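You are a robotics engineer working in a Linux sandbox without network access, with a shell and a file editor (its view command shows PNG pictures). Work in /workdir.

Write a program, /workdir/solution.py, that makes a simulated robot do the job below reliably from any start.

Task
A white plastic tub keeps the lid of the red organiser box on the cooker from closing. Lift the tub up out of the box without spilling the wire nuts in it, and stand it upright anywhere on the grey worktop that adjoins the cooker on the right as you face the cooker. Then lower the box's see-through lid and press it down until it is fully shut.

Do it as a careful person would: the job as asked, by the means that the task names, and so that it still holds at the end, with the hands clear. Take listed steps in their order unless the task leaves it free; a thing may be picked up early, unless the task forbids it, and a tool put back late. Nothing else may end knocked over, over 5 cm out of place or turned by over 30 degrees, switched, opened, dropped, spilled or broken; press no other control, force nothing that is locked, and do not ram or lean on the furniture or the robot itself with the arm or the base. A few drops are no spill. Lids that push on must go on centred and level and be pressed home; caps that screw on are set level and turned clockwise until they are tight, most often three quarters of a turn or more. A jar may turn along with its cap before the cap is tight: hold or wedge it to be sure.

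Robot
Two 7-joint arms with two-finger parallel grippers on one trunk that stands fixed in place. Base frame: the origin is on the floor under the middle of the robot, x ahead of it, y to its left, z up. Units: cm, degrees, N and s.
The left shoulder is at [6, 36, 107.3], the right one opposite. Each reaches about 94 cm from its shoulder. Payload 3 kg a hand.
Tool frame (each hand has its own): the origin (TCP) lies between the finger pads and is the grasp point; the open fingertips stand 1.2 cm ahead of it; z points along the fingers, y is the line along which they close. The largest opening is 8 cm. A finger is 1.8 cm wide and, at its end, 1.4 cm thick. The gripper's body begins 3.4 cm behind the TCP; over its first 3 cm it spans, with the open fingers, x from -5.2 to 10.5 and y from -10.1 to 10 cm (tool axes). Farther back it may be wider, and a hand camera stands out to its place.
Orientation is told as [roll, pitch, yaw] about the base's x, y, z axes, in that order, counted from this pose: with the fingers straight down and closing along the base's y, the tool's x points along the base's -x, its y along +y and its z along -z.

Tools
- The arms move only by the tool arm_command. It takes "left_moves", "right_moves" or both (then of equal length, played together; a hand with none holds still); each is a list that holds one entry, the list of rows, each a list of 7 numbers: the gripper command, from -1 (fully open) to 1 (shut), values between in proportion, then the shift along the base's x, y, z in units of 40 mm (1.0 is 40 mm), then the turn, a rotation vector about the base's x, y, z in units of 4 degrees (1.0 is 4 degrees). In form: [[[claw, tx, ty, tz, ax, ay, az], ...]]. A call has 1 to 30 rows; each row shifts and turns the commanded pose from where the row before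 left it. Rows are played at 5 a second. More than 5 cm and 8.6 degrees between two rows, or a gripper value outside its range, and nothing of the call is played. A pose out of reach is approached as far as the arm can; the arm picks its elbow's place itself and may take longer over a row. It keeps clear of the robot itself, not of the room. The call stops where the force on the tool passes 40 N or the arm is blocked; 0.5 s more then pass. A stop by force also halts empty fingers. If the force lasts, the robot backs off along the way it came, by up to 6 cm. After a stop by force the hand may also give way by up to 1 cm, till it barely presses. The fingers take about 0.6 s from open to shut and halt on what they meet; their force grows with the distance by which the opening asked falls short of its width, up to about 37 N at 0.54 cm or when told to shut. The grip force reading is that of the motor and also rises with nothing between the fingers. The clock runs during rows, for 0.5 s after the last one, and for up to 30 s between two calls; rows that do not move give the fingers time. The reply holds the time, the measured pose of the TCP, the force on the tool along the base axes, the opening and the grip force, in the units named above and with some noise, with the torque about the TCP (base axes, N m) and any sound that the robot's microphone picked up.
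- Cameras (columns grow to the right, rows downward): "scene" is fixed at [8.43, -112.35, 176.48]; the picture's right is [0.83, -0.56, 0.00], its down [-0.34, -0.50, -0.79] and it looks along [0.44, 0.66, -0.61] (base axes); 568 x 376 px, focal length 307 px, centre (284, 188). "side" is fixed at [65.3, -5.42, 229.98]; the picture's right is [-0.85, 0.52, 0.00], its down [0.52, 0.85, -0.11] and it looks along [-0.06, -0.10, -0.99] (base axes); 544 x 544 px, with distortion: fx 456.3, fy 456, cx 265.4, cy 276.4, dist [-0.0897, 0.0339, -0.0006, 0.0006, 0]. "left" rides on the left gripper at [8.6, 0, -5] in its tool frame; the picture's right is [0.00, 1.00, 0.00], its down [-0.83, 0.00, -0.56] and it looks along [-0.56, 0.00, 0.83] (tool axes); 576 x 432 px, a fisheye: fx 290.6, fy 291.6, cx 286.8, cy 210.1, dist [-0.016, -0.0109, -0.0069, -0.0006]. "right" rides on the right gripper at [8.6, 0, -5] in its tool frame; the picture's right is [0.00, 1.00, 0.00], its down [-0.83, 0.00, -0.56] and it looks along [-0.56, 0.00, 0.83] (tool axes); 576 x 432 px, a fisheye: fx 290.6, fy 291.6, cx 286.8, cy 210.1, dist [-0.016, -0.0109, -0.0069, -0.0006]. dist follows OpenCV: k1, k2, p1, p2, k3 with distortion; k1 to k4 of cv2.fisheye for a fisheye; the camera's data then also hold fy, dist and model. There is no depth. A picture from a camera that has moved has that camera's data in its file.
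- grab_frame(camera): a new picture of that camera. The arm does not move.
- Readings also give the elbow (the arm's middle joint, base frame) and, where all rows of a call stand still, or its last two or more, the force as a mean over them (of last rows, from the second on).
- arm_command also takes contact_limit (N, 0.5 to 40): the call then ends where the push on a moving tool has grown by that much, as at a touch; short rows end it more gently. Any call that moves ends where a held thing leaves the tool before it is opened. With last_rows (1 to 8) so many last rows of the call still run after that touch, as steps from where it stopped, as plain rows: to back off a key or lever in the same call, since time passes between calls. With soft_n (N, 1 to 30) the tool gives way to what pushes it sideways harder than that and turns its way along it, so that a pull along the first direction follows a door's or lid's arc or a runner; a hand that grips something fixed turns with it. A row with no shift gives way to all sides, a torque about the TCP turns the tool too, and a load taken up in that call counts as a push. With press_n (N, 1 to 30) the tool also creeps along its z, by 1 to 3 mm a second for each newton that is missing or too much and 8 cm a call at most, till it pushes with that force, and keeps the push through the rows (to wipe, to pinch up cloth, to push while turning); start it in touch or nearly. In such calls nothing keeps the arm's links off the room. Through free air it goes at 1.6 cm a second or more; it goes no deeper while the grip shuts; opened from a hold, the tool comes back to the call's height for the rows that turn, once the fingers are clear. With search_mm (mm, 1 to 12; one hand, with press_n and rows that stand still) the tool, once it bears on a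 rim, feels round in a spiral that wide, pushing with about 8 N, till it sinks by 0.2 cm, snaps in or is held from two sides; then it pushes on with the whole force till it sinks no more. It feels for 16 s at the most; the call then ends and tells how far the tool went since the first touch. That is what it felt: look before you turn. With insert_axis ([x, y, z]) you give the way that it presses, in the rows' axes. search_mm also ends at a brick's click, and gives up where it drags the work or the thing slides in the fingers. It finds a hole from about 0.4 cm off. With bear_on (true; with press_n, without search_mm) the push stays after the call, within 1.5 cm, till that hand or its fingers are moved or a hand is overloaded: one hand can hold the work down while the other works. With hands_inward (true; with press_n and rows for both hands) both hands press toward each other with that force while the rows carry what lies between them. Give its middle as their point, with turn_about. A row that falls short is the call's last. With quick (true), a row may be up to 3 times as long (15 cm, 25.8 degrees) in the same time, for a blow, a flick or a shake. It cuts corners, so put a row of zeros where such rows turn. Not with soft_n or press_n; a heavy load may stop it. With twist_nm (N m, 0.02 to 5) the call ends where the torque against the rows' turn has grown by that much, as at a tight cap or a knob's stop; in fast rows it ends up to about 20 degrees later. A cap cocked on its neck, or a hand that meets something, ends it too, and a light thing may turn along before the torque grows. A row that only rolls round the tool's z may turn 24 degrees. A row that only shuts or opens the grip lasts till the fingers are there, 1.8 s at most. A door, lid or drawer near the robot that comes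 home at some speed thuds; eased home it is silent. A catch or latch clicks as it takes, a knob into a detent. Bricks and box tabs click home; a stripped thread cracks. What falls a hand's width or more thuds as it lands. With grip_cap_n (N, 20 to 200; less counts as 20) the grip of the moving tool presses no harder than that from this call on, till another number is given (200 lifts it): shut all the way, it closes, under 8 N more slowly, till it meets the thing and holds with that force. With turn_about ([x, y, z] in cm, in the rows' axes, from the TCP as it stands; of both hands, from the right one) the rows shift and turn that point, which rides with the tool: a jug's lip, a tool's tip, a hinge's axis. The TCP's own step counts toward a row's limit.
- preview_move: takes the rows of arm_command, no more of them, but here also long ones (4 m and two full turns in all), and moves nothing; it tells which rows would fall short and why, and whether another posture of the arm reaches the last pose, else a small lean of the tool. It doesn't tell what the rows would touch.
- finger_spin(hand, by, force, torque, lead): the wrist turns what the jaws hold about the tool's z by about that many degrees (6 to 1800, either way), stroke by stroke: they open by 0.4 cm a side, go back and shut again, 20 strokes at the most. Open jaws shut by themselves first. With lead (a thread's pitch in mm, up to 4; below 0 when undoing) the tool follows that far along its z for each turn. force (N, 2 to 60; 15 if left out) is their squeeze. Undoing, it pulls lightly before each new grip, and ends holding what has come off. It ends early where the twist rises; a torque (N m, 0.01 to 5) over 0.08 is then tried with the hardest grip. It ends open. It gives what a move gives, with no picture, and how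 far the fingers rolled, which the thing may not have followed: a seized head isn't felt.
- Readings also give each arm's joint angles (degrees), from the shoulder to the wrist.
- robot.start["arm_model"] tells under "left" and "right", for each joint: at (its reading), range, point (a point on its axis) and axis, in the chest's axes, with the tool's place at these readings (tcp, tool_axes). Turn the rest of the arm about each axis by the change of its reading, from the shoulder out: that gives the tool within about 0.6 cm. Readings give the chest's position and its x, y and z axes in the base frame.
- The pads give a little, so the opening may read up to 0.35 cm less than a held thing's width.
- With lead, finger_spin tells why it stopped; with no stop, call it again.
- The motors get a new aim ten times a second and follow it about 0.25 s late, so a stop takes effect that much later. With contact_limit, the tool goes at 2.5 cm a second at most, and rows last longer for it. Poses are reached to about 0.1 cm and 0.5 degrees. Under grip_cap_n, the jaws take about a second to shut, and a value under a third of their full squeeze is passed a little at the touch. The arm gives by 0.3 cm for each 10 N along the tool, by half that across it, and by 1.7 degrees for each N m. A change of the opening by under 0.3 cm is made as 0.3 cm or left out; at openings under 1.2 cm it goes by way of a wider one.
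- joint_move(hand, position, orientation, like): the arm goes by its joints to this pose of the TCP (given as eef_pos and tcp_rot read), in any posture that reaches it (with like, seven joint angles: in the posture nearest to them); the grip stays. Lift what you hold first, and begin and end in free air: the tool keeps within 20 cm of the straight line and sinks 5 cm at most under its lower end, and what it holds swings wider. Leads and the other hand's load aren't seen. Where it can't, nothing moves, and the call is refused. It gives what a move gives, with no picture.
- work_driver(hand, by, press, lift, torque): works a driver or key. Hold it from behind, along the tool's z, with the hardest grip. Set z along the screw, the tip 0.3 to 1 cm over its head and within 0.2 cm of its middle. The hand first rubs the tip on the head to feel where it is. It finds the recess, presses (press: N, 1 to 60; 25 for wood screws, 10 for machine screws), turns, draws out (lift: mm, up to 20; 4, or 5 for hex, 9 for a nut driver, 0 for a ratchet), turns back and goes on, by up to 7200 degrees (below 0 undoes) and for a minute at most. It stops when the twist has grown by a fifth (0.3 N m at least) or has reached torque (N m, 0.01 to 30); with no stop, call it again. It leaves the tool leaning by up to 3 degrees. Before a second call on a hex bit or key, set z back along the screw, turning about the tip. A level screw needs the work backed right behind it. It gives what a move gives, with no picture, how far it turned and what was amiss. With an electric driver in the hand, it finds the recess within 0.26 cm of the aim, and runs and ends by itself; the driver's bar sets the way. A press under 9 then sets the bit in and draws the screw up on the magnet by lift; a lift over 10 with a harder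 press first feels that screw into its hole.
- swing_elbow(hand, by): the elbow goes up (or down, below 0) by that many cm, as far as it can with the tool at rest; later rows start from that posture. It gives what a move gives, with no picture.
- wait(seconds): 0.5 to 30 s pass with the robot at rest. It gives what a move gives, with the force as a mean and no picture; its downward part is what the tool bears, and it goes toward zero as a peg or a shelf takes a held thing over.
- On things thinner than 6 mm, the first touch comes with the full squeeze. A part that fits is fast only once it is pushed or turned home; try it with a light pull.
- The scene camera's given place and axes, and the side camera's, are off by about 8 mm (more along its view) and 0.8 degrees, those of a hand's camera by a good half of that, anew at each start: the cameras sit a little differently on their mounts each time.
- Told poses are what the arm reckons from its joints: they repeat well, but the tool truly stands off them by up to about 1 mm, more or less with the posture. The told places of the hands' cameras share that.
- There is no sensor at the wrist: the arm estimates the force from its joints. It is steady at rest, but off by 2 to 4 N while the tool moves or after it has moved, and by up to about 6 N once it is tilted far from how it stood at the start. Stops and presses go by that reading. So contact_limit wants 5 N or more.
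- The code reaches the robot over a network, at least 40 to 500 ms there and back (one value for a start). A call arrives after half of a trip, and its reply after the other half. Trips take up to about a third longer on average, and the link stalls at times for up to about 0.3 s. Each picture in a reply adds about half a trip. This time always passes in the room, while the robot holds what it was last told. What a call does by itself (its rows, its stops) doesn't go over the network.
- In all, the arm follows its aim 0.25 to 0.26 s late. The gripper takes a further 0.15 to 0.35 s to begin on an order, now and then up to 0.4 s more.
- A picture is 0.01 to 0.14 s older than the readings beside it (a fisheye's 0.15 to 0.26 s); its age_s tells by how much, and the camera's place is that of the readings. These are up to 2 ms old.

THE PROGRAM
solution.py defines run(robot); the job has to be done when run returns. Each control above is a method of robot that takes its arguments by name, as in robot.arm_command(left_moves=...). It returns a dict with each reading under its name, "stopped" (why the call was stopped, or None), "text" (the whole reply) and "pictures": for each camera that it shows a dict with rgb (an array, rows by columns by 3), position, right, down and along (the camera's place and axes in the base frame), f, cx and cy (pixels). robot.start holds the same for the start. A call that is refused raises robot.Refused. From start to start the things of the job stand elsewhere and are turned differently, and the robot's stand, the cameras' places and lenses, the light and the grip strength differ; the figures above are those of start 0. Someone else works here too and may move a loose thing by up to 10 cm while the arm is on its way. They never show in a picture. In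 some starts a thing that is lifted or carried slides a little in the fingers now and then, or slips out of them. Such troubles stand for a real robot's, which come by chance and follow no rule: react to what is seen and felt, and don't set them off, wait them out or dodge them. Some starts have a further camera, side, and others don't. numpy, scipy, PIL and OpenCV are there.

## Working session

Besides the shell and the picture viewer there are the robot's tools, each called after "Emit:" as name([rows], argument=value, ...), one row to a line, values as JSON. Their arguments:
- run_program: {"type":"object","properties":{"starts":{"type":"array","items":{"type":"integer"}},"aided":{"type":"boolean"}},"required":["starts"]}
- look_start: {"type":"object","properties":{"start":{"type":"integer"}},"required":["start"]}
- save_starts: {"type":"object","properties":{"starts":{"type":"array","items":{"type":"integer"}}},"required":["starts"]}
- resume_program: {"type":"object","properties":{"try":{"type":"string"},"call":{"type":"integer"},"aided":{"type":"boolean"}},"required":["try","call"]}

Start 0 reads:
time: 0.0
left_eef_pos: [36.67, 18.45, 145.97]
left_tcp_rot: [0.0, 0.0, 0.0]
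left_ft_force: [0.0, 0.0, 0.0]
left_wrist_torque: [0.0, 0.0, 0.0]
left_gripper_width: 7.99
left_grip_force: 0.0
left_joint angles: [19.2, -18.6, 6.9, 77.5, 2.6, 121.0, 27.1]
left_elbow: [3.49, 35.8, 139.89]
right_eef_pos: [46.06, -15.33, 139.48]
right_tcp_rot: [0.0, 0.0, 0.0]
right_ft_force: [0.0, 0.0, 0.0]
right_wrist_torque: [0.0, 0.0, 0.0]
right_gripper_width: 7.99
right_grip_force: 0.0
right_joint angles: [17.3, -10.1, 8.3, 80.9, 1.5, 109.1, 26.0]
right_elbow: [7.99, -34.12, 139.79]
chest position: [-0.0, 0.01, 107.3]
chest axes: [[1.0, 0.0, 0.0], [0.0, 1.0, 0.0], [0.0, 0.0, 1.0]]
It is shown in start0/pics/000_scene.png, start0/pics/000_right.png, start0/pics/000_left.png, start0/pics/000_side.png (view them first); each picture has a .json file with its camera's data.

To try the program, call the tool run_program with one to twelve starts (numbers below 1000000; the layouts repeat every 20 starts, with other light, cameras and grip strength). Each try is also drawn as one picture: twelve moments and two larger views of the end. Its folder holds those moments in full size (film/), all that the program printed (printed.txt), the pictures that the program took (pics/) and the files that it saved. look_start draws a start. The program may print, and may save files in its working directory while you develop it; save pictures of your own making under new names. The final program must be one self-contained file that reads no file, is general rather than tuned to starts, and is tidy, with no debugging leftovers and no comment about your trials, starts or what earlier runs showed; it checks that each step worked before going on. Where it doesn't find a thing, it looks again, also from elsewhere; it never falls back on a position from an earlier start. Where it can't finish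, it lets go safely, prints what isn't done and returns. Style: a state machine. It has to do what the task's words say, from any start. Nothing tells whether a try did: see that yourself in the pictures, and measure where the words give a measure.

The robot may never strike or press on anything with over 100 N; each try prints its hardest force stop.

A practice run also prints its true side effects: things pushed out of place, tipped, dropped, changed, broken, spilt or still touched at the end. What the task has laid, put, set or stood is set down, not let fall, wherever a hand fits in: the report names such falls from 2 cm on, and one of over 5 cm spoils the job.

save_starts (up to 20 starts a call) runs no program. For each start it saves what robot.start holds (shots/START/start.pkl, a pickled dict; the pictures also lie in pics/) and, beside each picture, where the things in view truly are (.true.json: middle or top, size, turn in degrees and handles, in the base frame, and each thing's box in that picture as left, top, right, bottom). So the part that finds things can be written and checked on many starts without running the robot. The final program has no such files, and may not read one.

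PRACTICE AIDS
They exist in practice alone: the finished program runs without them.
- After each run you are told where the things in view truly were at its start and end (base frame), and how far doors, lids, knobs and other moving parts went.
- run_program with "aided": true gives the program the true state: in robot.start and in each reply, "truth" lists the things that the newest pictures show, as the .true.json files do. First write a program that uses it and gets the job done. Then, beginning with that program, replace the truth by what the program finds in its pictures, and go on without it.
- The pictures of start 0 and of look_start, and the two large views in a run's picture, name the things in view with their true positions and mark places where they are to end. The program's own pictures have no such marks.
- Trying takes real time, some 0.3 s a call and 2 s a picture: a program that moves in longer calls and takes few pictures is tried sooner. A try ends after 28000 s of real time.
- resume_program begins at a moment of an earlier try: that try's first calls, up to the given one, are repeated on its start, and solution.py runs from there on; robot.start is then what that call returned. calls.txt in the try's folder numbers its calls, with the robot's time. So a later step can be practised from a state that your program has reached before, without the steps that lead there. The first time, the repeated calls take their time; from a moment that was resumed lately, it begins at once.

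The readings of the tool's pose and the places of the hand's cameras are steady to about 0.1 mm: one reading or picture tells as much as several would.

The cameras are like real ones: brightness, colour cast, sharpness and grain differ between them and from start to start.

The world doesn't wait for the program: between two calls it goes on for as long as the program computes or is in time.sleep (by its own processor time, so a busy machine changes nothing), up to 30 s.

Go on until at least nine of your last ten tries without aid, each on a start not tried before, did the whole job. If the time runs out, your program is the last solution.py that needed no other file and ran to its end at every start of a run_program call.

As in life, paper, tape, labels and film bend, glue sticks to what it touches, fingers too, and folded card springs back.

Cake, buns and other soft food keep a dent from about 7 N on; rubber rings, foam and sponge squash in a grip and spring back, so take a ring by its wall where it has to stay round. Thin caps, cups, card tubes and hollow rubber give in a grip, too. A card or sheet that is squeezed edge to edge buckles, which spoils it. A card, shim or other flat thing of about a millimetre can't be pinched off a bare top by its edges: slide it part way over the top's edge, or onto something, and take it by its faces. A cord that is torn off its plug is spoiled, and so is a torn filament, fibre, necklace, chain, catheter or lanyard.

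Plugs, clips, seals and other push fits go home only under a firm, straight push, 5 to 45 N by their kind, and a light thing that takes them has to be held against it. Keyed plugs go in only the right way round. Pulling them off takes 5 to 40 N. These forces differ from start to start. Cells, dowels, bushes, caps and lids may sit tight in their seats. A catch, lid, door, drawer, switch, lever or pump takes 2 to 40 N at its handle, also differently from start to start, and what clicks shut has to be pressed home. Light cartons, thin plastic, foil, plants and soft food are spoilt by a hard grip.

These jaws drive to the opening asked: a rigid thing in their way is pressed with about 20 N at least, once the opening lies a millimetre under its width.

```bash
cd /workdir; ls -laR . | head -50; cat start0/pics/*.json; nproc; free -g; python3 --version
```

```text
.:
total 16
drwxr-xr-x  4 agent agent 4096 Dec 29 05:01 .
drwxr-xr-x 22 root  root  4096 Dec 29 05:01 ..
drwxr-xr-x  2 agent agent 4096 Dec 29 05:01 pics
drwxr-xr-x  3 agent agent 4096 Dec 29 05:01 start0

./pics:
total 8
drwxr-xr-x 2 agent agent 4096 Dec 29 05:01 .
drwxr-xr-x 4 agent agent 4096 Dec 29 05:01 ..

./start0:
total 12
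drwxr-xr-x 3 agent agent 4096 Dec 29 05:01 .
drwxr-xr-x 4 agent agent 4096 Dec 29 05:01 ..
drwxr-xr-x 2 agent agent 4096 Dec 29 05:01 pics

./start0/pics:
total 1508
drwxr-xr-x 2 agent agent   4096 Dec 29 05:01 .
drwxr-xr-x 3 agent agent   4096 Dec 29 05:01 ..
-rw-r--r-- 1 agent agent    270 Jan  1  1970 000_left.json
-rw-r--r-- 1 agent agent 336221 Jan  1  1970 000_left.png
-rw-r--r-- 1 agent agent    271 Jan  1  1970 000_right.json
-rw-r--r-- 1 agent agent 357423 Jan  1  1970 000_right.png
-rw-r--r-- 1 agent agent    196 Jan  1  1970 000_scene.json
-rw-r--r-- 1 agent agent 373409 Jan  1  1970 000_scene.png
-rw-r--r-- 1 agent agent    273 Jan  1  1970 000_side.json
-rw-r--r-- 1 agent agent 439030 Jan  1  1970 000_side.png
{"position": [28.11, 18.43, 150.99], "right": [-0.001, 1.0, -0.0002], "down": [0.8273, 0.001, 0.5617], "along": [0.5617, 0.0003, -0.8273], "f": 290.6, "cx": 286.8, "cy": 210.1, "fy": 291.6, "dist": [-0.016, -0.0109, -0.0069, -0.0006], "model": "fisheye", "age_s": 0.215}{"position": [37.44, -15.32, 144.56], "right": [-0.0005, 1.0, -0.0004], "down": [0.8271, 0.0005, 0.5622], "along": [0.5622, -0.0, -0.8271], "f": 290.6, "cx": 286.8, "cy": 210.1, "fy": 291.6, "dist": [-0.016, -0.0109, -0.0069, -0.0006], "model": "fisheye", "age_s": 0.252}{"position": [8.43, -112.35, 176.48], "right": [0.8316, -0.5554, 0.0], "down": [-0.3372, -0.5049, -0.7946], "along": [0.4413, 0.6607, -0.6072], "f": 307.1, "cx": 284.0, "cy": 188.0, "age_s": 0.06}{"position": [65.3, -5.42, 229.98], "right": [-0.8539, 0.5204, 0.0], "down": [0.5171, 0.8484, -0.1136], "along": [-0.0591, -0.097, -0.9935], "f": 456.3, "cx": 265.4, "cy": 276.4, "fy": 456.0, "dist": [-0.0897, 0.0339, -0.0006, 0.0006, 0], "model": "radial", "age_s": 0.083}2
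               total        used        free      shared  buff/cache   available
Mem:               3           0           3           0           0           3
Swap:              0           0           0
Python 3.13.15
```

View /workdir/start0/pics/000_scene.png

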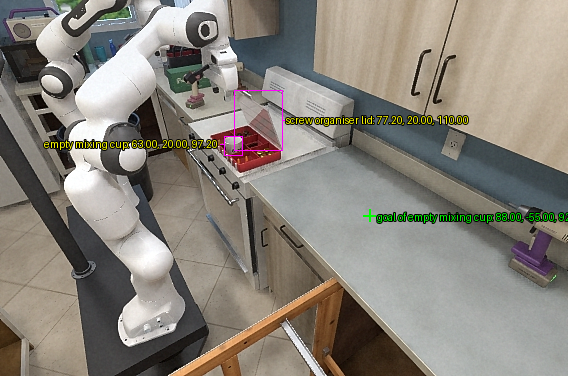

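View /workdir/start0/pics/000_right.png

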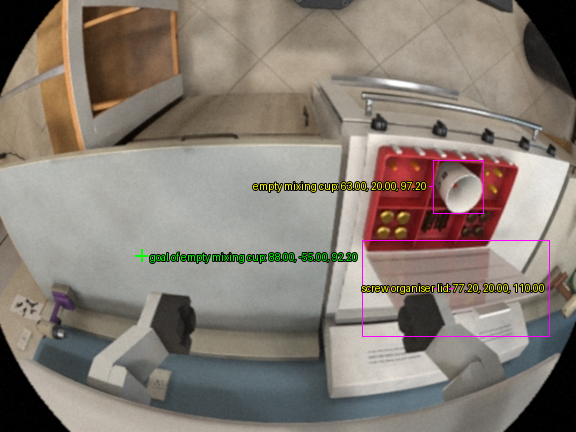

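View /workdir/start0/pics/000_left.png

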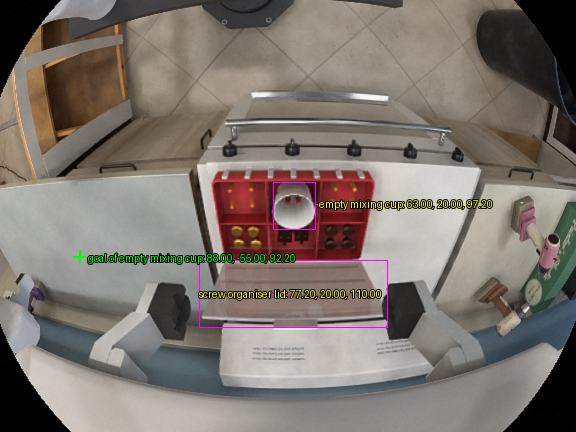

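View /workdir/start0/pics/000_side.png

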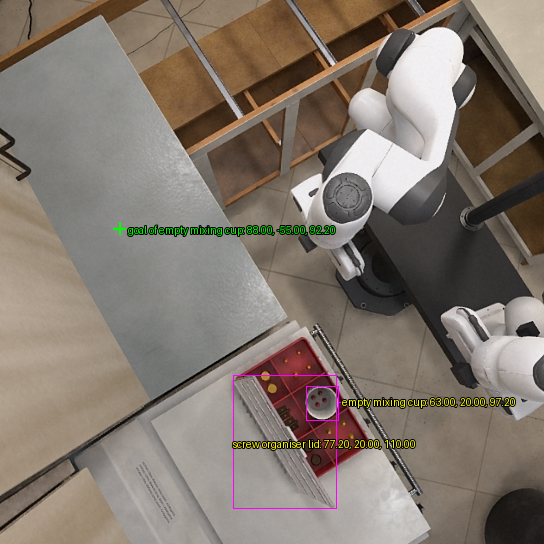

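Emit:
save_starts(starts=[0,1,2,3,4,5,6,7,8,9,10,11,12,13,14,15,16,17,18,19])

```text
shots/0: start.pkl, pics/000_scene.true.json, pics/000_right.true.json, pics/000_left.true.json, pics/000_side.true.json
shots/1: start.pkl, pics/000_scene.true.json, pics/000_right.true.json, pics/000_left.true.json, pics/000_side.true.json
shots/2: start.pkl, pics/000_scene.true.json, pics/000_right.true.json, pics/000_left.true.json, pics/000_side.true.json
shots/3: start.pkl, pics/000_scene.true.json, pics/000_right.true.json, pics/000_left.true.json, pics/000_side.true.json
shots/4: start.pkl, pics/000_scene.true.json, pics/000_right.true.json, pics/000_left.true.json, pics/000_side.true.json
shots/5: start.pkl, pics/000_scene.true.json, pics/000_right.true.json, pics/000_left.true.json, pics/000_side.true.json
shots/6: start.pkl, pics/000_scene.true.json, pics/000_right.true.json, pics/000_left.true.json, pics/000_side.true.json
shots/7: start.pkl, pics/000_scene.true.json, pics/000_right.true.json, pics/000_left.true.json, pics/000_side.true.json
shots/8: start.pkl, pics/000_scene.true.json, pics/000_right.true.json, pics/000_left.true.json, pics/000_side.true.json
shots/9: start.pkl, pics/000_scene.true.json, pics/000_right.true.json, pics/000_left.true.json, pics/000_side.true.json
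shots/10: start.pkl, pics/000_scene.true.json, pics/000_right.true.json, pics/000_left.true.json, pics/000_side.true.json
shots/11: start.pkl, pics/000_scene.true.json, pics/000_right.true.json, pics/000_left.true.json, pics/000_side.true.json
shots/12: start.pkl, pics/000_scene.true.json, pics/000_right.true.json, pics/000_left.true.json, pics/000_side.true.json
shots/13: start.pkl, pics/000_scene.true.json, pics/000_right.true.json, pics/000_left.true.json, pics/000_side.true.json
shots/14: start.pkl, pics/000_scene.true.json, pics/000_right.true.json, pics/000_left.true.json, pics/000_side.true.json
shots/15: start.pkl, pics/000_scene.true.json, pics/000_right.true.json, pics/000_left.true.json, pics/000_side.true.json
shots/16: start.pkl, pics/000_scene.true.json, pics/000_right.true.json, pics/000_left.true.json, pics/000_side.true.json
shots/17: start.pkl, pics/000_scene.true.json, pics/000_right.true.json, pics/000_left.true.json, pics/000_side.true.json
shots/18: start.pkl, pics/000_scene.true.json, pics/000_right.true.json, pics/000_left.true.json, pics/000_side.true.json
shots/19: start.pkl, pics/000_scene.true.json, pics/000_right.true.json, pics/000_left.true.json, pics/000_side.true.json
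```

```bash
cd /workdir; ls -R shots/0 shots/1; cat shots/0/pics/000_left.true.json; echo; cat shots/0/pics/000_scene.true.json; echo; python3 -c "
import pickle
d=pickle.load(open('shots/0/start.pkl','rb'))
for k,v in d.items():
    if k=='pictures':
        for c,p in v.items(): print(c,{a:(b if a!='rgb' else b.shape) for a,b in p.items()})
    else: print(k,repr(v))
"; pip list 2>/dev/null
```

```text
shots/0:
pics
start.pkl

shots/0/pics:
000_left.json
000_left.png
000_left.true.json
000_right.json
000_right.png
000_right.true.json
000_scene.json
000_scene.png
000_scene.true.json
000_side.json
000_side.png
000_side.true.json

shots/1:
pics
start.pkl

shots/1/pics:
000_left.json
000_left.png
000_left.true.json
000_right.json
000_right.png
000_right.true.json
000_scene.json
000_scene.png
000_scene.true.json
000_side.json
000_side.png
000_side.true.json
{"time_s": 0.0, "things": [{"name": "empty mixing cup", "centre": [63.0, 20.0, 97.2], "size": [9.0, 8.8, 8.0], "yaw": 0.0, "tilt": 0, "foot_top_z": [93.2, 101.2], "box": [273, 182, 315, 229]}, {"name": "right worktop", "top": [88.0, -55.0, 92.2], "size": [54.0, 84.0], "yaw": 0.0}, {"name": "screw organiser lid", "centre": [77.2, 20.0, 110.0], "handles": [[73.1, 20.0, 122.7]], "moves": "turns", "axis": [0.0, 1.0, 0.0], "pivot": [81.1, 20.0, 98.2], "now": 72.0, "shut_open": [0.0, 100.0], "box": [199, 260, 387, 327]}]}
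{"time_s": 0.0, "things": [{"name": "empty mixing cup", "centre": [63.0, 20.0, 97.2], "size": [9.0, 8.8, 8.0], "yaw": 0.0, "tilt": 0, "foot_top_z": [93.2, 101.2], "box": [224, 136, 242, 155]}, {"name": "right worktop", "top": [88.0, -55.0, 92.2], "size": [54.0, 84.0], "yaw": 0.0}, {"name": "screw organiser lid", "centre": [77.2, 20.0, 110.0], "handles": [[73.1, 20.0, 122.7]], "moves": "turns", "axis": [0.0, 1.0, 0.0], "pivot": [81.1, 20.0, 98.2], "now": 72.0, "shut_open": [0.0, 100.0], "box": [234, 90, 282, 150]}]}
stopped None
text 'time: 0.0\nleft_eef_pos: [36.67, 18.45, 145.97]\nleft_tcp_rot: [0.0, 0.0, 0.0]\nleft_ft_force: [0.0, 0.0, 0.0]\nleft_wrist_torque: [0.0, 0.0, 0.0]\nleft_gripper_width: 7.99\nleft_grip_force: 0.0\nleft_joint angles: [19.2, -18.6, 6.9, 77.5, 2.6, 121.0, 27.1]\nleft_elbow: [3.49, 35.8, 139.89]\nright_eef_pos: [46.06, -15.33, 139.48]\nright_tcp_rot: [0.0, 0.0, 0.0]\nright_ft_force: [0.0, 0.0, 0.0]\nright_wrist_torque: [0.0, 0.0, 0.0]\nright_gripper_width: 7.99\nright_grip_force: 0.0\nright_joint angles: [17.3, -10.1, 8.3, 80.9, 1.5, 109.1, 26.0]\nright_elbow: [7.99, -34.12, 139.79]\nchest position: [-0.0, 0.01, 107.3]\nchest axes: [[1.0, 0.0, 0.0], [0.0, 1.0, 0.0], [0.0, 0.0, 1.0]]'
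time 0.0
left_eef_pos [36.67, 18.45, 145.97]
left_tcp_rot [0.0, 0.0, 0.0]
left_ft_force [0.0, 0.0, 0.0]
left_wrist_torque [0.0, 0.0, 0.0]
left_gripper_width 7.99
left_grip_force 0.0
left_joint angles [19.2, -18.6, 6.9, 77.5, 2.6, 121.0, 27.1]
left_elbow [3.49, 35.8, 139.89]
right_eef_pos [46.06, -15.33, 139.48]
right_tcp_rot [0.0, 0.0, 0.0]
right_ft_force [0.0, 0.0, 0.0]
right_wrist_torque [0.0, 0.0, 0.0]
right_gripper_width 7.99
right_grip_force 0.0
right_joint angles [17.3, -10.1, 8.3, 80.9, 1.5, 109.1, 26.0]
right_elbow [7.99, -34.12, 139.79]
chest position [-0.0, 0.01, 107.3]
chest axes [[1.0, 0.0, 0.0], [0.0, 1.0, 0.0], [0.0, 0.0, 1.0]]
scene {'position': array([   8.43, -112.35,  176.48]), 'right': array([ 0.8316, -0.5554,  0.    ]), 'down': array([-0.3372, -0.5049, -0.7946]), 'along': array([ 0.4413,  0.6607, -0.6072]), 'f': 307.1, 'cx': 284.0, 'cy': 188.0, 'age_s': 0.06, 'rgb': (376, 568, 3)}
right {'position': array([ 37.44, -15.32, 144.56]), 'right': array([-5.e-04,  1.e+00, -4.e-04]), 'down': array([8.271e-01, 5.000e-04, 5.622e-01]), 'along': array([ 0.5622, -0.    , -0.8271]), 'f': 290.6, 'cx': 286.8, 'cy': 210.1, 'fy': 291.6, 'dist': array([-0.016 , -0.0109, -0.0069, -0.0006]), 'model': 'fisheye', 'age_s': 0.252, 'rgb': (432, 576, 3)}
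left {'position': array([ 28.11,  18.43, 150.99]), 'right': array([-1.e-03,  1.e+00, -2.e-04]), 'down': array([0.8273, 0.001 , 0.5617]), 'along': array([ 5.617e-01,  3.000e-04, -8.273e-01]), 'f': 290.6, 'cx': 286.8, 'cy': 210.1, 'fy': 291.6, 'dist': array([-0.016 , -0.0109, -0.0069, -0.0006]), 'model': 'fisheye', 'age_s': 0.215, 'rgb': (432, 576, 3)}
side {'position': array([ 65.3 ,  -5.42, 229.98]), 'right': array([-0.8539,  0.5204,  0.    ]), 'down': array([ 0.5171,  0.8484, -0.1136]), 'along': array([-0.0591, -0.097 , -0.9935]), 'f': 456.3, 'cx': 265.4, 'cy': 276.4, 'fy': 456.0, 'dist': array([-0.0897,  0.0339, -0.0006,  0.0006,  0.    ]), 'model': 'radial', 'age_s': 0.083, 'rgb': (544, 544, 3)}
arm_model {'left': {'at': [19.25, -18.63, 6.88, 77.52, 2.57, 120.98, 27.09], 'range': [[-164.0, 164.0], [-99.0, 99.0], [-164.0, 164.0], [6.0, 174.0], [-164.0, 164.0], [-33.0, 179.0], [-209.0, 119.0]], 'point': [[6.0, 36.0, 0.0], [6.0, 36.0, 0.0], [-3.53, 39.33, 29.95], [3.47, 35.83, 32.56], [28.85, 22.44, 59.38], [28.85, 22.44, 59.38], [36.68, 18.43, 48.68]], 'axis': [[0.0, 0.0, -1.0], [0.3296, 0.9441, 0.0], [0.3015, -0.1053, -0.9476], [0.4345, 0.8999, 0.0383], [-0.7635, 0.3905, -0.5143], [0.4554, 0.8903, -0.0001], [0.0005, -0.0001, 1.0]], 'slides': [False, False, False, False, False, False, False], 'tcp': [36.67, 18.44, 38.68], 'tool_axes': [[-1.0, 0.0001, 0.0005], [0.0001, 1.0, 0.0001], [-0.0005, 0.0001, -1.0]]}, 'right': {'at': [17.3, -10.06, 8.33, 80.88, 1.53, 109.08, 26.03], 'range': [[-164.0, 164.0], [-99.0, 99.0], [-164.0, 164.0], [6.0, 174.0], [-164.0, 164.0], [-33.0, 179.0], [-209.0, 119.0]], 'point': [[6.0, -36.0, 0.0], [6.0, -36.0, 0.0], [0.73, -37.64, 31.11], [8.05, -34.11, 32.54], [38.14, -19.18, 52.88], [38.14, -19.18, 52.88], [46.05, -15.32, 42.18]], 'axis': [[0.0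, 0.0, 1.0], [-0.2974, 0.9547, 0.0], [-0.1668, -0.052, 0.9846], [-0.4306, 0.9022, -0.0253], [0.8494, 0.4145, 0.3268], [-0.4386, 0.8987, 0.0], [-0.0001, -0.0001, -1.0]], 'slides': [False, False, False, False, False, False, False], 'tcp': [46.05, -15.32, 32.18], 'tool_axes': [[-1.0, 0.0003, 0.0001], [0.0003, 1.0, -0.0001], [-0.0001, -0.0001, -1.0]]}}
```

```bash
cd /workdir; python3 -c "
import pickle,json,glob
for s in range(20):
    d=pickle.load(open(f'shots/{s}/start.pkl','rb'))
    things={}
    for f in glob.glob(f'shots/{s}/pics/*.true.json'):
        for t in json.load(open(f))['things']:
            things[t['name']]=t
    print(s,list(d['pictures']),d['left_eef_pos'],d['left_tcp_rot'],d['right_eef_pos'],d['right_tcp_rot'],d['chest position'],d['chest axes'][0])
    for n,t in things.items():
        print('    ',{k:v for k,v in t.items() if k not in('box','moves')})
"; python3 -c "import cv2,scipy,numpy;print(cv2.__version__,scipy.__version__,numpy.__version__)"; python3 -c "import matplotlib"
```

```text
0 ['scene', 'right', 'left', 'side'] [36.67, 18.45, 145.97] [0.0, 0.0, 0.0] [46.06, -15.33, 139.48] [0.0, 0.0, 0.0] [-0.0, 0.01, 107.3] [1.0, 0.0, 0.0]
     {'name': 'empty mixing cup', 'centre': [63.0, 20.0, 97.2], 'size': [9.0, 8.8, 8.0], 'yaw': 0.0, 'tilt': 0, 'foot_top_z': [93.2, 101.2]}
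     {'name': 'right worktop', 'top': [88.0, -55.0, 92.2], 'size': [54.0, 84.0], 'yaw': 0.0}
     {'name': 'screw organiser lid', 'centre': [77.2, 20.0, 110.0], 'handles': [[73.1, 20.0, 122.7]], 'axis': [0.0, 1.0, 0.0], 'pivot': [81.1, 20.0, 98.2], 'now': 72.0, 'shut_open': [0.0, 100.0]}
1 ['scene', 'right', 'left', 'side'] [52.09, 34.17, 136.04] [0.1, 0.0, 0.0] [39.84, -9.75, 139.08] [-0.1, 0.0, 0.1] [-0.0, 0.01, 107.3] [1.0, 0.0, 0.0]
     {'name': 'empty mixing cup', 'centre': [63.0, 30.0, 97.2], 'size': [9.0, 8.8, 8.0], 'yaw': 0.0, 'tilt': 0, 'foot_top_z': [93.2, 101.2]}
     {'name': 'right worktop', 'top': [88.0, -45.0, 92.2], 'size': [54.0, 84.0], 'yaw': 0.0}
     {'name': 'screw organiser lid', 'centre': [77.2, 30.0, 110.0], 'handles': [[73.1, 30.0, 122.7]], 'axis': [0.0, 1.0, 0.0], 'pivot': [81.1, 30.0, 98.2], 'now': 72.0, 'shut_open': [0.0, 100.0]}
     {'name': 'wire nut', 'centre': [65.1, 44.2, 94.4], 'size': [1.5, 1.4, 2.4], 'yaw': -89.0, 'tilt': 0, 'foot_top_z': [93.2, 95.6]}
2 ['scene', 'right', 'left', 'side'] [44.56, 19.23, 141.97] [0.0, 0.0, 0.0] [38.9, -13.0, 141.33] [0.2, 0.0, 0.1] [-0.01, 0.0, 107.3] [1.0, 0.0, 0.0]
     {'name': 'empty mixing cup', 'centre': [63.0, 15.0, 97.2], 'size': [9.0, 8.8, 8.0], 'yaw': 0.0, 'tilt': 0, 'foot_top_z': [93.2, 101.2]}
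     {'name': 'right worktop', 'top': [88.0, -60.0, 92.2], 'size': [54.0, 84.0], 'yaw': 0.0}
     {'name': 'screw organiser lid', 'centre': [77.2, 15.0, 110.0], 'handles': [[73.1, 15.0, 122.7]], 'axis': [0.0, 1.0, 0.0], 'pivot': [81.1, 15.0, 98.2], 'now': 72.0, 'shut_open': [0.0, 100.0]}
3 ['scene', 'right', 'left', 'side'] [39.58, 28.06, 145.64] [0.0, 0.0, 0.0] [46.61, -13.26, 138.07] [0.0, -0.1, 0.1] [0.03, -0.0, 107.31] [1.0, 0.0, 0.0]
     {'name': 'empty mixing cup', 'centre': [65.4, 25.0, 97.2], 'size': [9.0, 8.8, 8.0], 'yaw': 0.0, 'tilt': 0, 'foot_top_z': [93.2, 101.2]}
     {'name': 'right worktop', 'top': [93.0, -50.0, 92.2], 'size': [54.0, 84.0], 'yaw': 0.0}
     {'name': 'screw organiser lid', 'centre': [79.6, 25.0, 110.0], 'handles': [[75.5, 25.0, 122.7]], 'axis': [0.0, 1.0, 0.0], 'pivot': [83.5, 25.0, 98.2], 'now': 71.9, 'shut_open': [0.0, 100.0]}
4 ['scene', 'right', 'left', 'side'] [42.69, 23.09, 140.3] [0.0, 0.0, 0.0] [32.5, -8.53, 145.22] [0.0, 0.1, 0.1] [-0.01, -0.01, 107.32] [1.0, 0.0, 0.0]
     {'name': 'empty mixing cup', 'centre': [59.0, 20.0, 97.2], 'size': [9.0, 8.8, 8.0], 'yaw': 0.0, 'tilt': 0, 'foot_top_z': [93.2, 101.2]}
     {'name': 'right worktop', 'top': [88.0, -55.0, 92.2], 'size': [54.0, 84.0], 'yaw': 0.0}
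     {'name': 'screw organiser lid', 'centre': [73.2, 20.0, 110.0], 'handles': [[69.1, 20.0, 122.7]], 'axis': [0.0, 1.0, 0.0], 'pivot': [77.1, 20.0, 98.2], 'now': 71.9, 'shut_open': [0.0, 100.0]}
5 ['scene', 'right', 'left', 'side'] [43.91, 20.57, 140.84] [0.0, 0.0, 0.0] [32.72, -7.66, 143.7] [-0.2, -0.1, -0.1] [-0.01, 0.01, 107.3] [1.0, 0.0, 0.0]
     {'name': 'empty mixing cup', 'centre': [63.0, 20.0, 97.2], 'size': [9.0, 8.8, 8.0], 'yaw': 0.0, 'tilt': 0, 'foot_top_z': [93.2, 101.2]}
     {'name': 'right worktop', 'top': [88.0, -55.0, 92.2], 'size': [54.0, 84.0], 'yaw': 0.0}
     {'name': 'screw organiser lid', 'centre': [77.2, 20.0, 110.0], 'handles': [[73.1, 20.0, 122.7]], 'axis': [0.0, 1.0, 0.0], 'pivot': [81.1, 20.0, 98.2], 'now': 72.0, 'shut_open': [0.0, 100.0]}
6 ['scene', 'right', 'left', 'side'] [40.44, 26.84, 141.01] [0.0, 0.0, -0.1] [32.42, -8.91, 142.75] [-0.1, 0.0, 0.0] [-0.0, -0.0, 107.31] [1.0, 0.0, 0.0]
     {'name': 'empty mixing cup', 'centre': [64.3, 25.0, 97.2], 'size': [9.0, 8.8, 8.0], 'yaw': 0.0, 'tilt': 0, 'foot_top_z': [93.2, 101.2]}
     {'name': 'right worktop', 'top': [93.0, -50.0, 92.2], 'size': [54.0, 84.0], 'yaw': 0.0}
     {'name': 'screw organiser lid', 'centre': [78.5, 25.0, 110.0], 'handles': [[74.4, 25.0, 122.7]], 'axis': [0.0, 1.0, 0.0], 'pivot': [82.4, 25.0, 98.2], 'now': 71.9, 'shut_open': [0.0, 100.0]}
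7 ['scene', 'right', 'left', 'side'] [38.21, 15.01, 142.54] [0.0, 0.0, 0.0] [39.69, -10.55, 142.31] [0.1, 0.0, -0.1] [-0.0, 0.01, 107.32] [1.0, 0.0, 0.0]
     {'name': 'empty mixing cup', 'centre': [64.7, 20.0, 97.2], 'size': [9.0, 8.8, 8.0], 'yaw': 0.0, 'tilt': 0, 'foot_top_z': [93.2, 101.2]}
     {'name': 'right worktop', 'top': [93.0, -55.0, 92.2], 'size': [54.0, 84.0], 'yaw': 0.0}
     {'name': 'screw organiser lid', 'centre': [78.9, 20.0, 110.0], 'handles': [[74.8, 20.0, 122.7]], 'axis': [0.0, 1.0, 0.0], 'pivot': [82.8, 20.0, 98.2], 'now': 71.9, 'shut_open': [0.0, 100.0]}
8 ['scene', 'right', 'left', 'side'] [45.91, 25.49, 137.45] [0.0, 0.1, 0.0] [47.03, -11.92, 137.81] [0.0, 0.0, 0.0] [0.01, -0.0, 107.29] [1.0, 0.0, 0.0]
     {'name': 'empty mixing cup', 'centre': [59.2, 20.0, 97.2], 'size': [9.0, 8.8, 8.0], 'yaw': 0.0, 'tilt': 0, 'foot_top_z': [93.2, 101.2]}
     {'name': 'right worktop', 'top': [88.0, -55.0, 92.2], 'size': [54.0, 84.0], 'yaw': 0.0}
     {'name': 'screw organiser lid', 'centre': [73.4, 20.0, 110.0], 'handles': [[69.3, 20.0, 122.7]], 'axis': [0.0, 1.0, 0.0], 'pivot': [77.3, 20.0, 98.2], 'now': 71.9, 'shut_open': [0.0, 100.0]}
     {'name': 'wire nut', 'centre': [56.8, 29.6, 94.4], 'size': [1.5, 1.4, 2.4], 'yaw': -89.0, 'tilt': 0, 'foot_top_z': [93.2, 95.6]}
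9 ['scene', 'right', 'left', 'side'] [34.79, 21.79, 146.56] [0.0, 0.0, 0.0] [32.86, -7.06, 141.88] [0.0, 0.0, 0.0] [-0.01, -0.0, 107.31] [1.0, 0.0, 0.0]
     {'name': 'empty mixing cup', 'centre': [68.0, 30.0, 97.2], 'size': [9.0, 8.8, 8.0], 'yaw': 0.0, 'tilt': 0, 'foot_top_z': [93.2, 101.2]}
     {'name': 'right worktop', 'top': [93.0, -45.0, 92.2], 'size': [54.0, 84.0], 'yaw': 0.0}
     {'name': 'screw organiser lid', 'centre': [82.2, 30.0, 110.0], 'handles': [[78.1, 30.0, 122.7]], 'axis': [0.0, 1.0, 0.0], 'pivot': [86.1, 30.0, 98.2], 'now': 72.0, 'shut_open': [0.0, 100.0]}
10 ['scene', 'right', 'left', 'side'] [37.39, 16.97, 143.77] [0.0, 0.0, 0.0] [32.22, -9.43, 144.47] [0.0, 0.0, 0.0] [-0.03, 0.0, 107.3] [1.0, 0.0, 0.0]
     {'name': 'empty mixing cup', 'centre': [68.0, 20.0, 97.2], 'size': [9.0, 8.8, 8.0], 'yaw': 0.0, 'tilt': 0, 'foot_top_z': [93.2, 101.2]}
     {'name': 'right worktop', 'top': [93.0, -55.0, 92.2], 'size': [54.0, 84.0], 'yaw': 0.0}
     {'name': 'screw organiser lid', 'centre': [82.2, 20.0, 110.0], 'handles': [[78.1, 20.0, 122.7]], 'axis': [0.0, 1.0, 0.0], 'pivot': [86.1, 20.0, 98.2], 'now': 72.0, 'shut_open': [0.0, 100.0]}
11 ['scene', 'right', 'left', 'side'] [35.12, 21.22, 144.89] [0.0, 0.0, 0.0] [44.41, -19.52, 136.3] [0.0, -0.1, 0.0] [-0.01, 0.01, 107.29] [1.0, 0.0, 0.0]
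     {'name': 'empty mixing cup', 'centre': [63.0, 20.0, 97.2], 'size': [9.0, 8.8, 8.0], 'yaw': 0.0, 'tilt': 0, 'foot_top_z': [93.2, 101.2]}
     {'name': 'right worktop', 'top': [88.0, -55.0, 92.2], 'size': [54.0, 84.0], 'yaw': 0.0}
     {'name': 'screw organiser lid', 'centre': [77.2, 20.0, 110.0], 'handles': [[73.1, 20.0, 122.7]], 'axis': [0.0, 1.0, 0.0], 'pivot': [81.1, 20.0, 98.2], 'now': 72.0, 'shut_open': [0.0, 100.0]}
12 ['scene', 'right', 'left', 'side'] [38.59, 14.12, 140.96] [0.0, -0.1, 0.0] [50.58, -30.22, 136.19] [0.0, 0.0, 0.0] [-0.01, 0.01, 107.32] [1.0, 0.0, 0.0]
     {'name': 'empty mixing cup', 'centre': [60.1, 10.0, 97.2], 'size': [9.0, 8.8, 8.0], 'yaw': 0.0, 'tilt': 0, 'foot_top_z': [93.2, 101.2]}
     {'name': 'right worktop', 'top': [88.0, -65.0, 92.2], 'size': [54.0, 84.0], 'yaw': 0.0}
     {'name': 'screw organiser lid', 'centre': [74.3, 10.0, 110.0], 'handles': [[70.2, 10.0, 122.7]], 'axis': [0.0, 1.0, 0.0], 'pivot': [78.2, 10.0, 98.2], 'now': 71.9, 'shut_open': [0.0, 100.0]}
13 ['scene', 'right', 'left', 'side'] [42.76, 22.9, 142.82] [0.0, 0.0, 0.0] [32.33, -9.23, 144.39] [0.0, 0.0, -0.1] [-0.0, 0.01, 107.29] [1.0, 0.0, 0.0]
     {'name': 'empty mixing cup', 'centre': [68.0, 25.0, 97.2], 'size': [9.0, 8.8, 8.0], 'yaw': 0.0, 'tilt': 0, 'foot_top_z': [93.2, 101.2]}
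     {'name': 'right worktop', 'top': [93.0, -50.0, 92.2], 'size': [54.0, 84.0], 'yaw': 0.0}
     {'name': 'screw organiser lid', 'centre': [82.2, 25.0, 110.0], 'handles': [[78.1, 25.0, 122.7]], 'axis': [0.0, 1.0, 0.0], 'pivot': [86.1, 25.0, 98.2], 'now': 72.0, 'shut_open': [0.0, 100.0]}
14 ['scene', 'right', 'left', 'side'] [36.76, 18.24, 145.76] [0.0, 0.0, 0.0] [44.99, -18.01, 139.35] [-0.1, 0.2, 0.1] [-0.01, 0.0, 107.3] [1.0, 0.0, 0.0]
     {'name': 'empty mixing cup', 'centre': [68.0, 20.0, 97.2], 'size': [9.0, 8.8, 8.0], 'yaw': 0.0, 'tilt': 0, 'foot_top_z': [93.2, 101.2]}
     {'name': 'right worktop', 'top': [93.0, -55.0, 92.2], 'size': [54.0, 84.0], 'yaw': 0.0}
     {'name': 'screw organiser lid', 'centre': [82.2, 20.0, 110.0], 'handles': [[78.1, 20.0, 122.7]], 'axis': [0.0, 1.0, 0.0], 'pivot': [86.1, 20.0, 98.2], 'now': 72.0, 'shut_open': [0.0, 100.0]}
15 ['scene', 'right', 'left', 'side'] [41.15, 25.8, 144.46] [0.1, 0.1, 0.1] [39.07, -12.4, 141.73] [0.2, -0.1, -0.1] [-0.02, -0.01, 107.3] [1.0, 0.0, 0.0]
     {'name': 'empty mixing cup', 'centre': [63.0, 20.0, 97.2], 'size': [9.0, 8.8, 8.0], 'yaw': 0.0, 'tilt': 0, 'foot_top_z': [93.2, 101.2]}
     {'name': 'right worktop', 'top': [88.0, -55.0, 92.2], 'size': [54.0, 84.0], 'yaw': 0.0}
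     {'name': 'screw organiser lid', 'centre': [77.2, 20.0, 110.0], 'handles': [[73.1, 20.0, 122.7]], 'axis': [0.0, 1.0, 0.0], 'pivot': [81.1, 20.0, 98.2], 'now': 72.0, 'shut_open': [0.0, 100.0]}
16 ['scene', 'right', 'left', 'side'] [43.61, 21.28, 142.25] [0.0, 0.0, 0.0] [45.6, -16.31, 137.99] [0.1, 0.0, 0.1] [-0.01, -0.0, 107.31] [1.0, 0.0, 0.0]
     {'name': 'empty mixing cup', 'centre': [63.0, 20.0, 97.2], 'size': [9.0, 8.8, 8.0], 'yaw': 0.0, 'tilt': 0, 'foot_top_z': [93.2, 101.2]}
     {'name': 'right worktop', 'top': [88.0, -55.0, 92.2], 'size': [54.0, 84.0], 'yaw': 0.0}
     {'name': 'screw organiser lid', 'centre': [77.2, 20.0, 110.0], 'handles': [[73.1, 20.0, 122.7]], 'axis': [0.0, 1.0, 0.0], 'pivot': [81.1, 20.0, 98.2], 'now': 72.0, 'shut_open': [0.0, 100.0]}
17 ['scene', 'right', 'left', 'side'] [52.68, 26.67, 137.58] [0.0, 0.0, 0.0] [46.08, -15.2, 138.28] [0.0, 0.0, 0.0] [-0.0, -0.0, 107.29] [1.0, 0.0, 0.0]
     {'name': 'empty mixing cup', 'centre': [64.4, 25.0, 97.2], 'size': [9.0, 8.8, 8.0], 'yaw': 0.0, 'tilt': 0, 'foot_top_z': [93.2, 101.2]}
     {'name': 'right worktop', 'top': [93.0, -50.0, 92.2], 'size': [54.0, 84.0], 'yaw': 0.0}
     {'name': 'screw organiser lid', 'centre': [78.6, 25.0, 110.0], 'handles': [[74.5, 25.0, 122.7]], 'axis': [0.0, 1.0, 0.0], 'pivot': [82.5, 25.0, 98.2], 'now': 71.9, 'shut_open': [0.0, 100.0]}
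     {'name': 'wire nut', 'centre': [65.6, 23.8, 94.8], 'size': [1.5, 1.4, 2.4], 'yaw': 0.0, 'tilt': 0, 'foot_top_z': [93.6, 96.0]}
18 ['scene', 'right', 'left', 'side'] [48.43, 20.42, 137.89] [-0.1, -0.1, 0.0] [31.65, -11.23, 145.89] [0.0, 0.0, 0.0] [0.0, -0.01, 107.31] [1.0, 0.0, 0.0]
     {'name': 'empty mixing cup', 'centre': [63.0, 20.0, 97.2], 'size': [9.0, 8.8, 8.0], 'yaw': 0.0, 'tilt': 0, 'foot_top_z': [93.2, 101.2]}
     {'name': 'right worktop', 'top': [88.0, -55.0, 92.2], 'size': [54.0, 84.0], 'yaw': 0.0}
     {'name': 'screw organiser lid', 'centre': [77.2, 20.0, 110.0], 'handles': [[73.1, 20.0, 122.7]], 'axis': [0.0, 1.0, 0.0], 'pivot': [81.1, 20.0, 98.2], 'now': 72.0, 'shut_open': [0.0, 100.0]}
19 ['scene', 'right', 'left', 'side'] [47.97, 27.22, 135.83] [0.0, 0.0, 0.0] [47.05, -12.02, 136.43] [0.0, 0.1, 0.1] [-0.01, 0.02, 107.3] [1.0, 0.0, 0.0]
     {'name': 'empty mixing cup', 'centre': [63.0, 20.0, 97.2], 'size': [9.0, 8.8, 8.0], 'yaw': 0.0, 'tilt': 0, 'foot_top_z': [93.2, 101.2]}
     {'name': 'right worktop', 'top': [88.0, -55.0, 92.2], 'size': [54.0, 84.0], 'yaw': 0.0}
     {'name': 'screw organiser lid', 'centre': [77.2, 20.0, 110.0], 'handles': [[73.1, 20.0, 122.7]], 'axis': [0.0, 1.0, 0.0], 'pivot': [81.1, 20.0, 98.2], 'now': 72.0, 'shut_open': [0.0, 100.0]}
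     {'name': 'wire nut', 'centre': [64.2, 21.2, 94.8], 'size': [1.5, 1.4, 2.4], 'yaw': 0.0, 'tilt': 0, 'foot_top_z': [93.6, 96.0]}
4.12.0 1.16.1 2.3.5Traceback (most recent call last):
  File "<string>", line 1, in <module>
    import matplotlib
ModuleNotFoundError: No module named 'matplotlib'
```

```bash
cd /workdir; mkdir -p v; python3 -c "
import cv2,numpy as np
for cam in ['left','right','scene','side']:
    ims=[cv2.imread(f'shots/{s}/pics/000_{cam}.png') for s in range(20)]
    print(cam,set(i.shape for i in ims))
    ims=[cv2.resize(i,(480,360),interpolation=cv2.INTER_AREA) for i in ims]
    for s,i in enumerate(ims): cv2.putText(i,str(s),(5,25),0,0.9,(0,255,255),2)
    cv2.imwrite(f'v/all_{cam}.png',np.vstack([np.hstack(ims[r*4:r*4+4]) for r in range(5)]))
i=cv2.imread('shots/0/pics/000_left.png')
cv2.imwrite('v/z.png',cv2.resize(i[130:370,170:430],None,fx=4,fy=4,interpolation=cv2.INTER_CUBIC))
"
```

```text
left {(432, 576, 3)}
right {(432, 576, 3)}
scene {(376, 568, 3)}
side {(544, 544, 3)}
```

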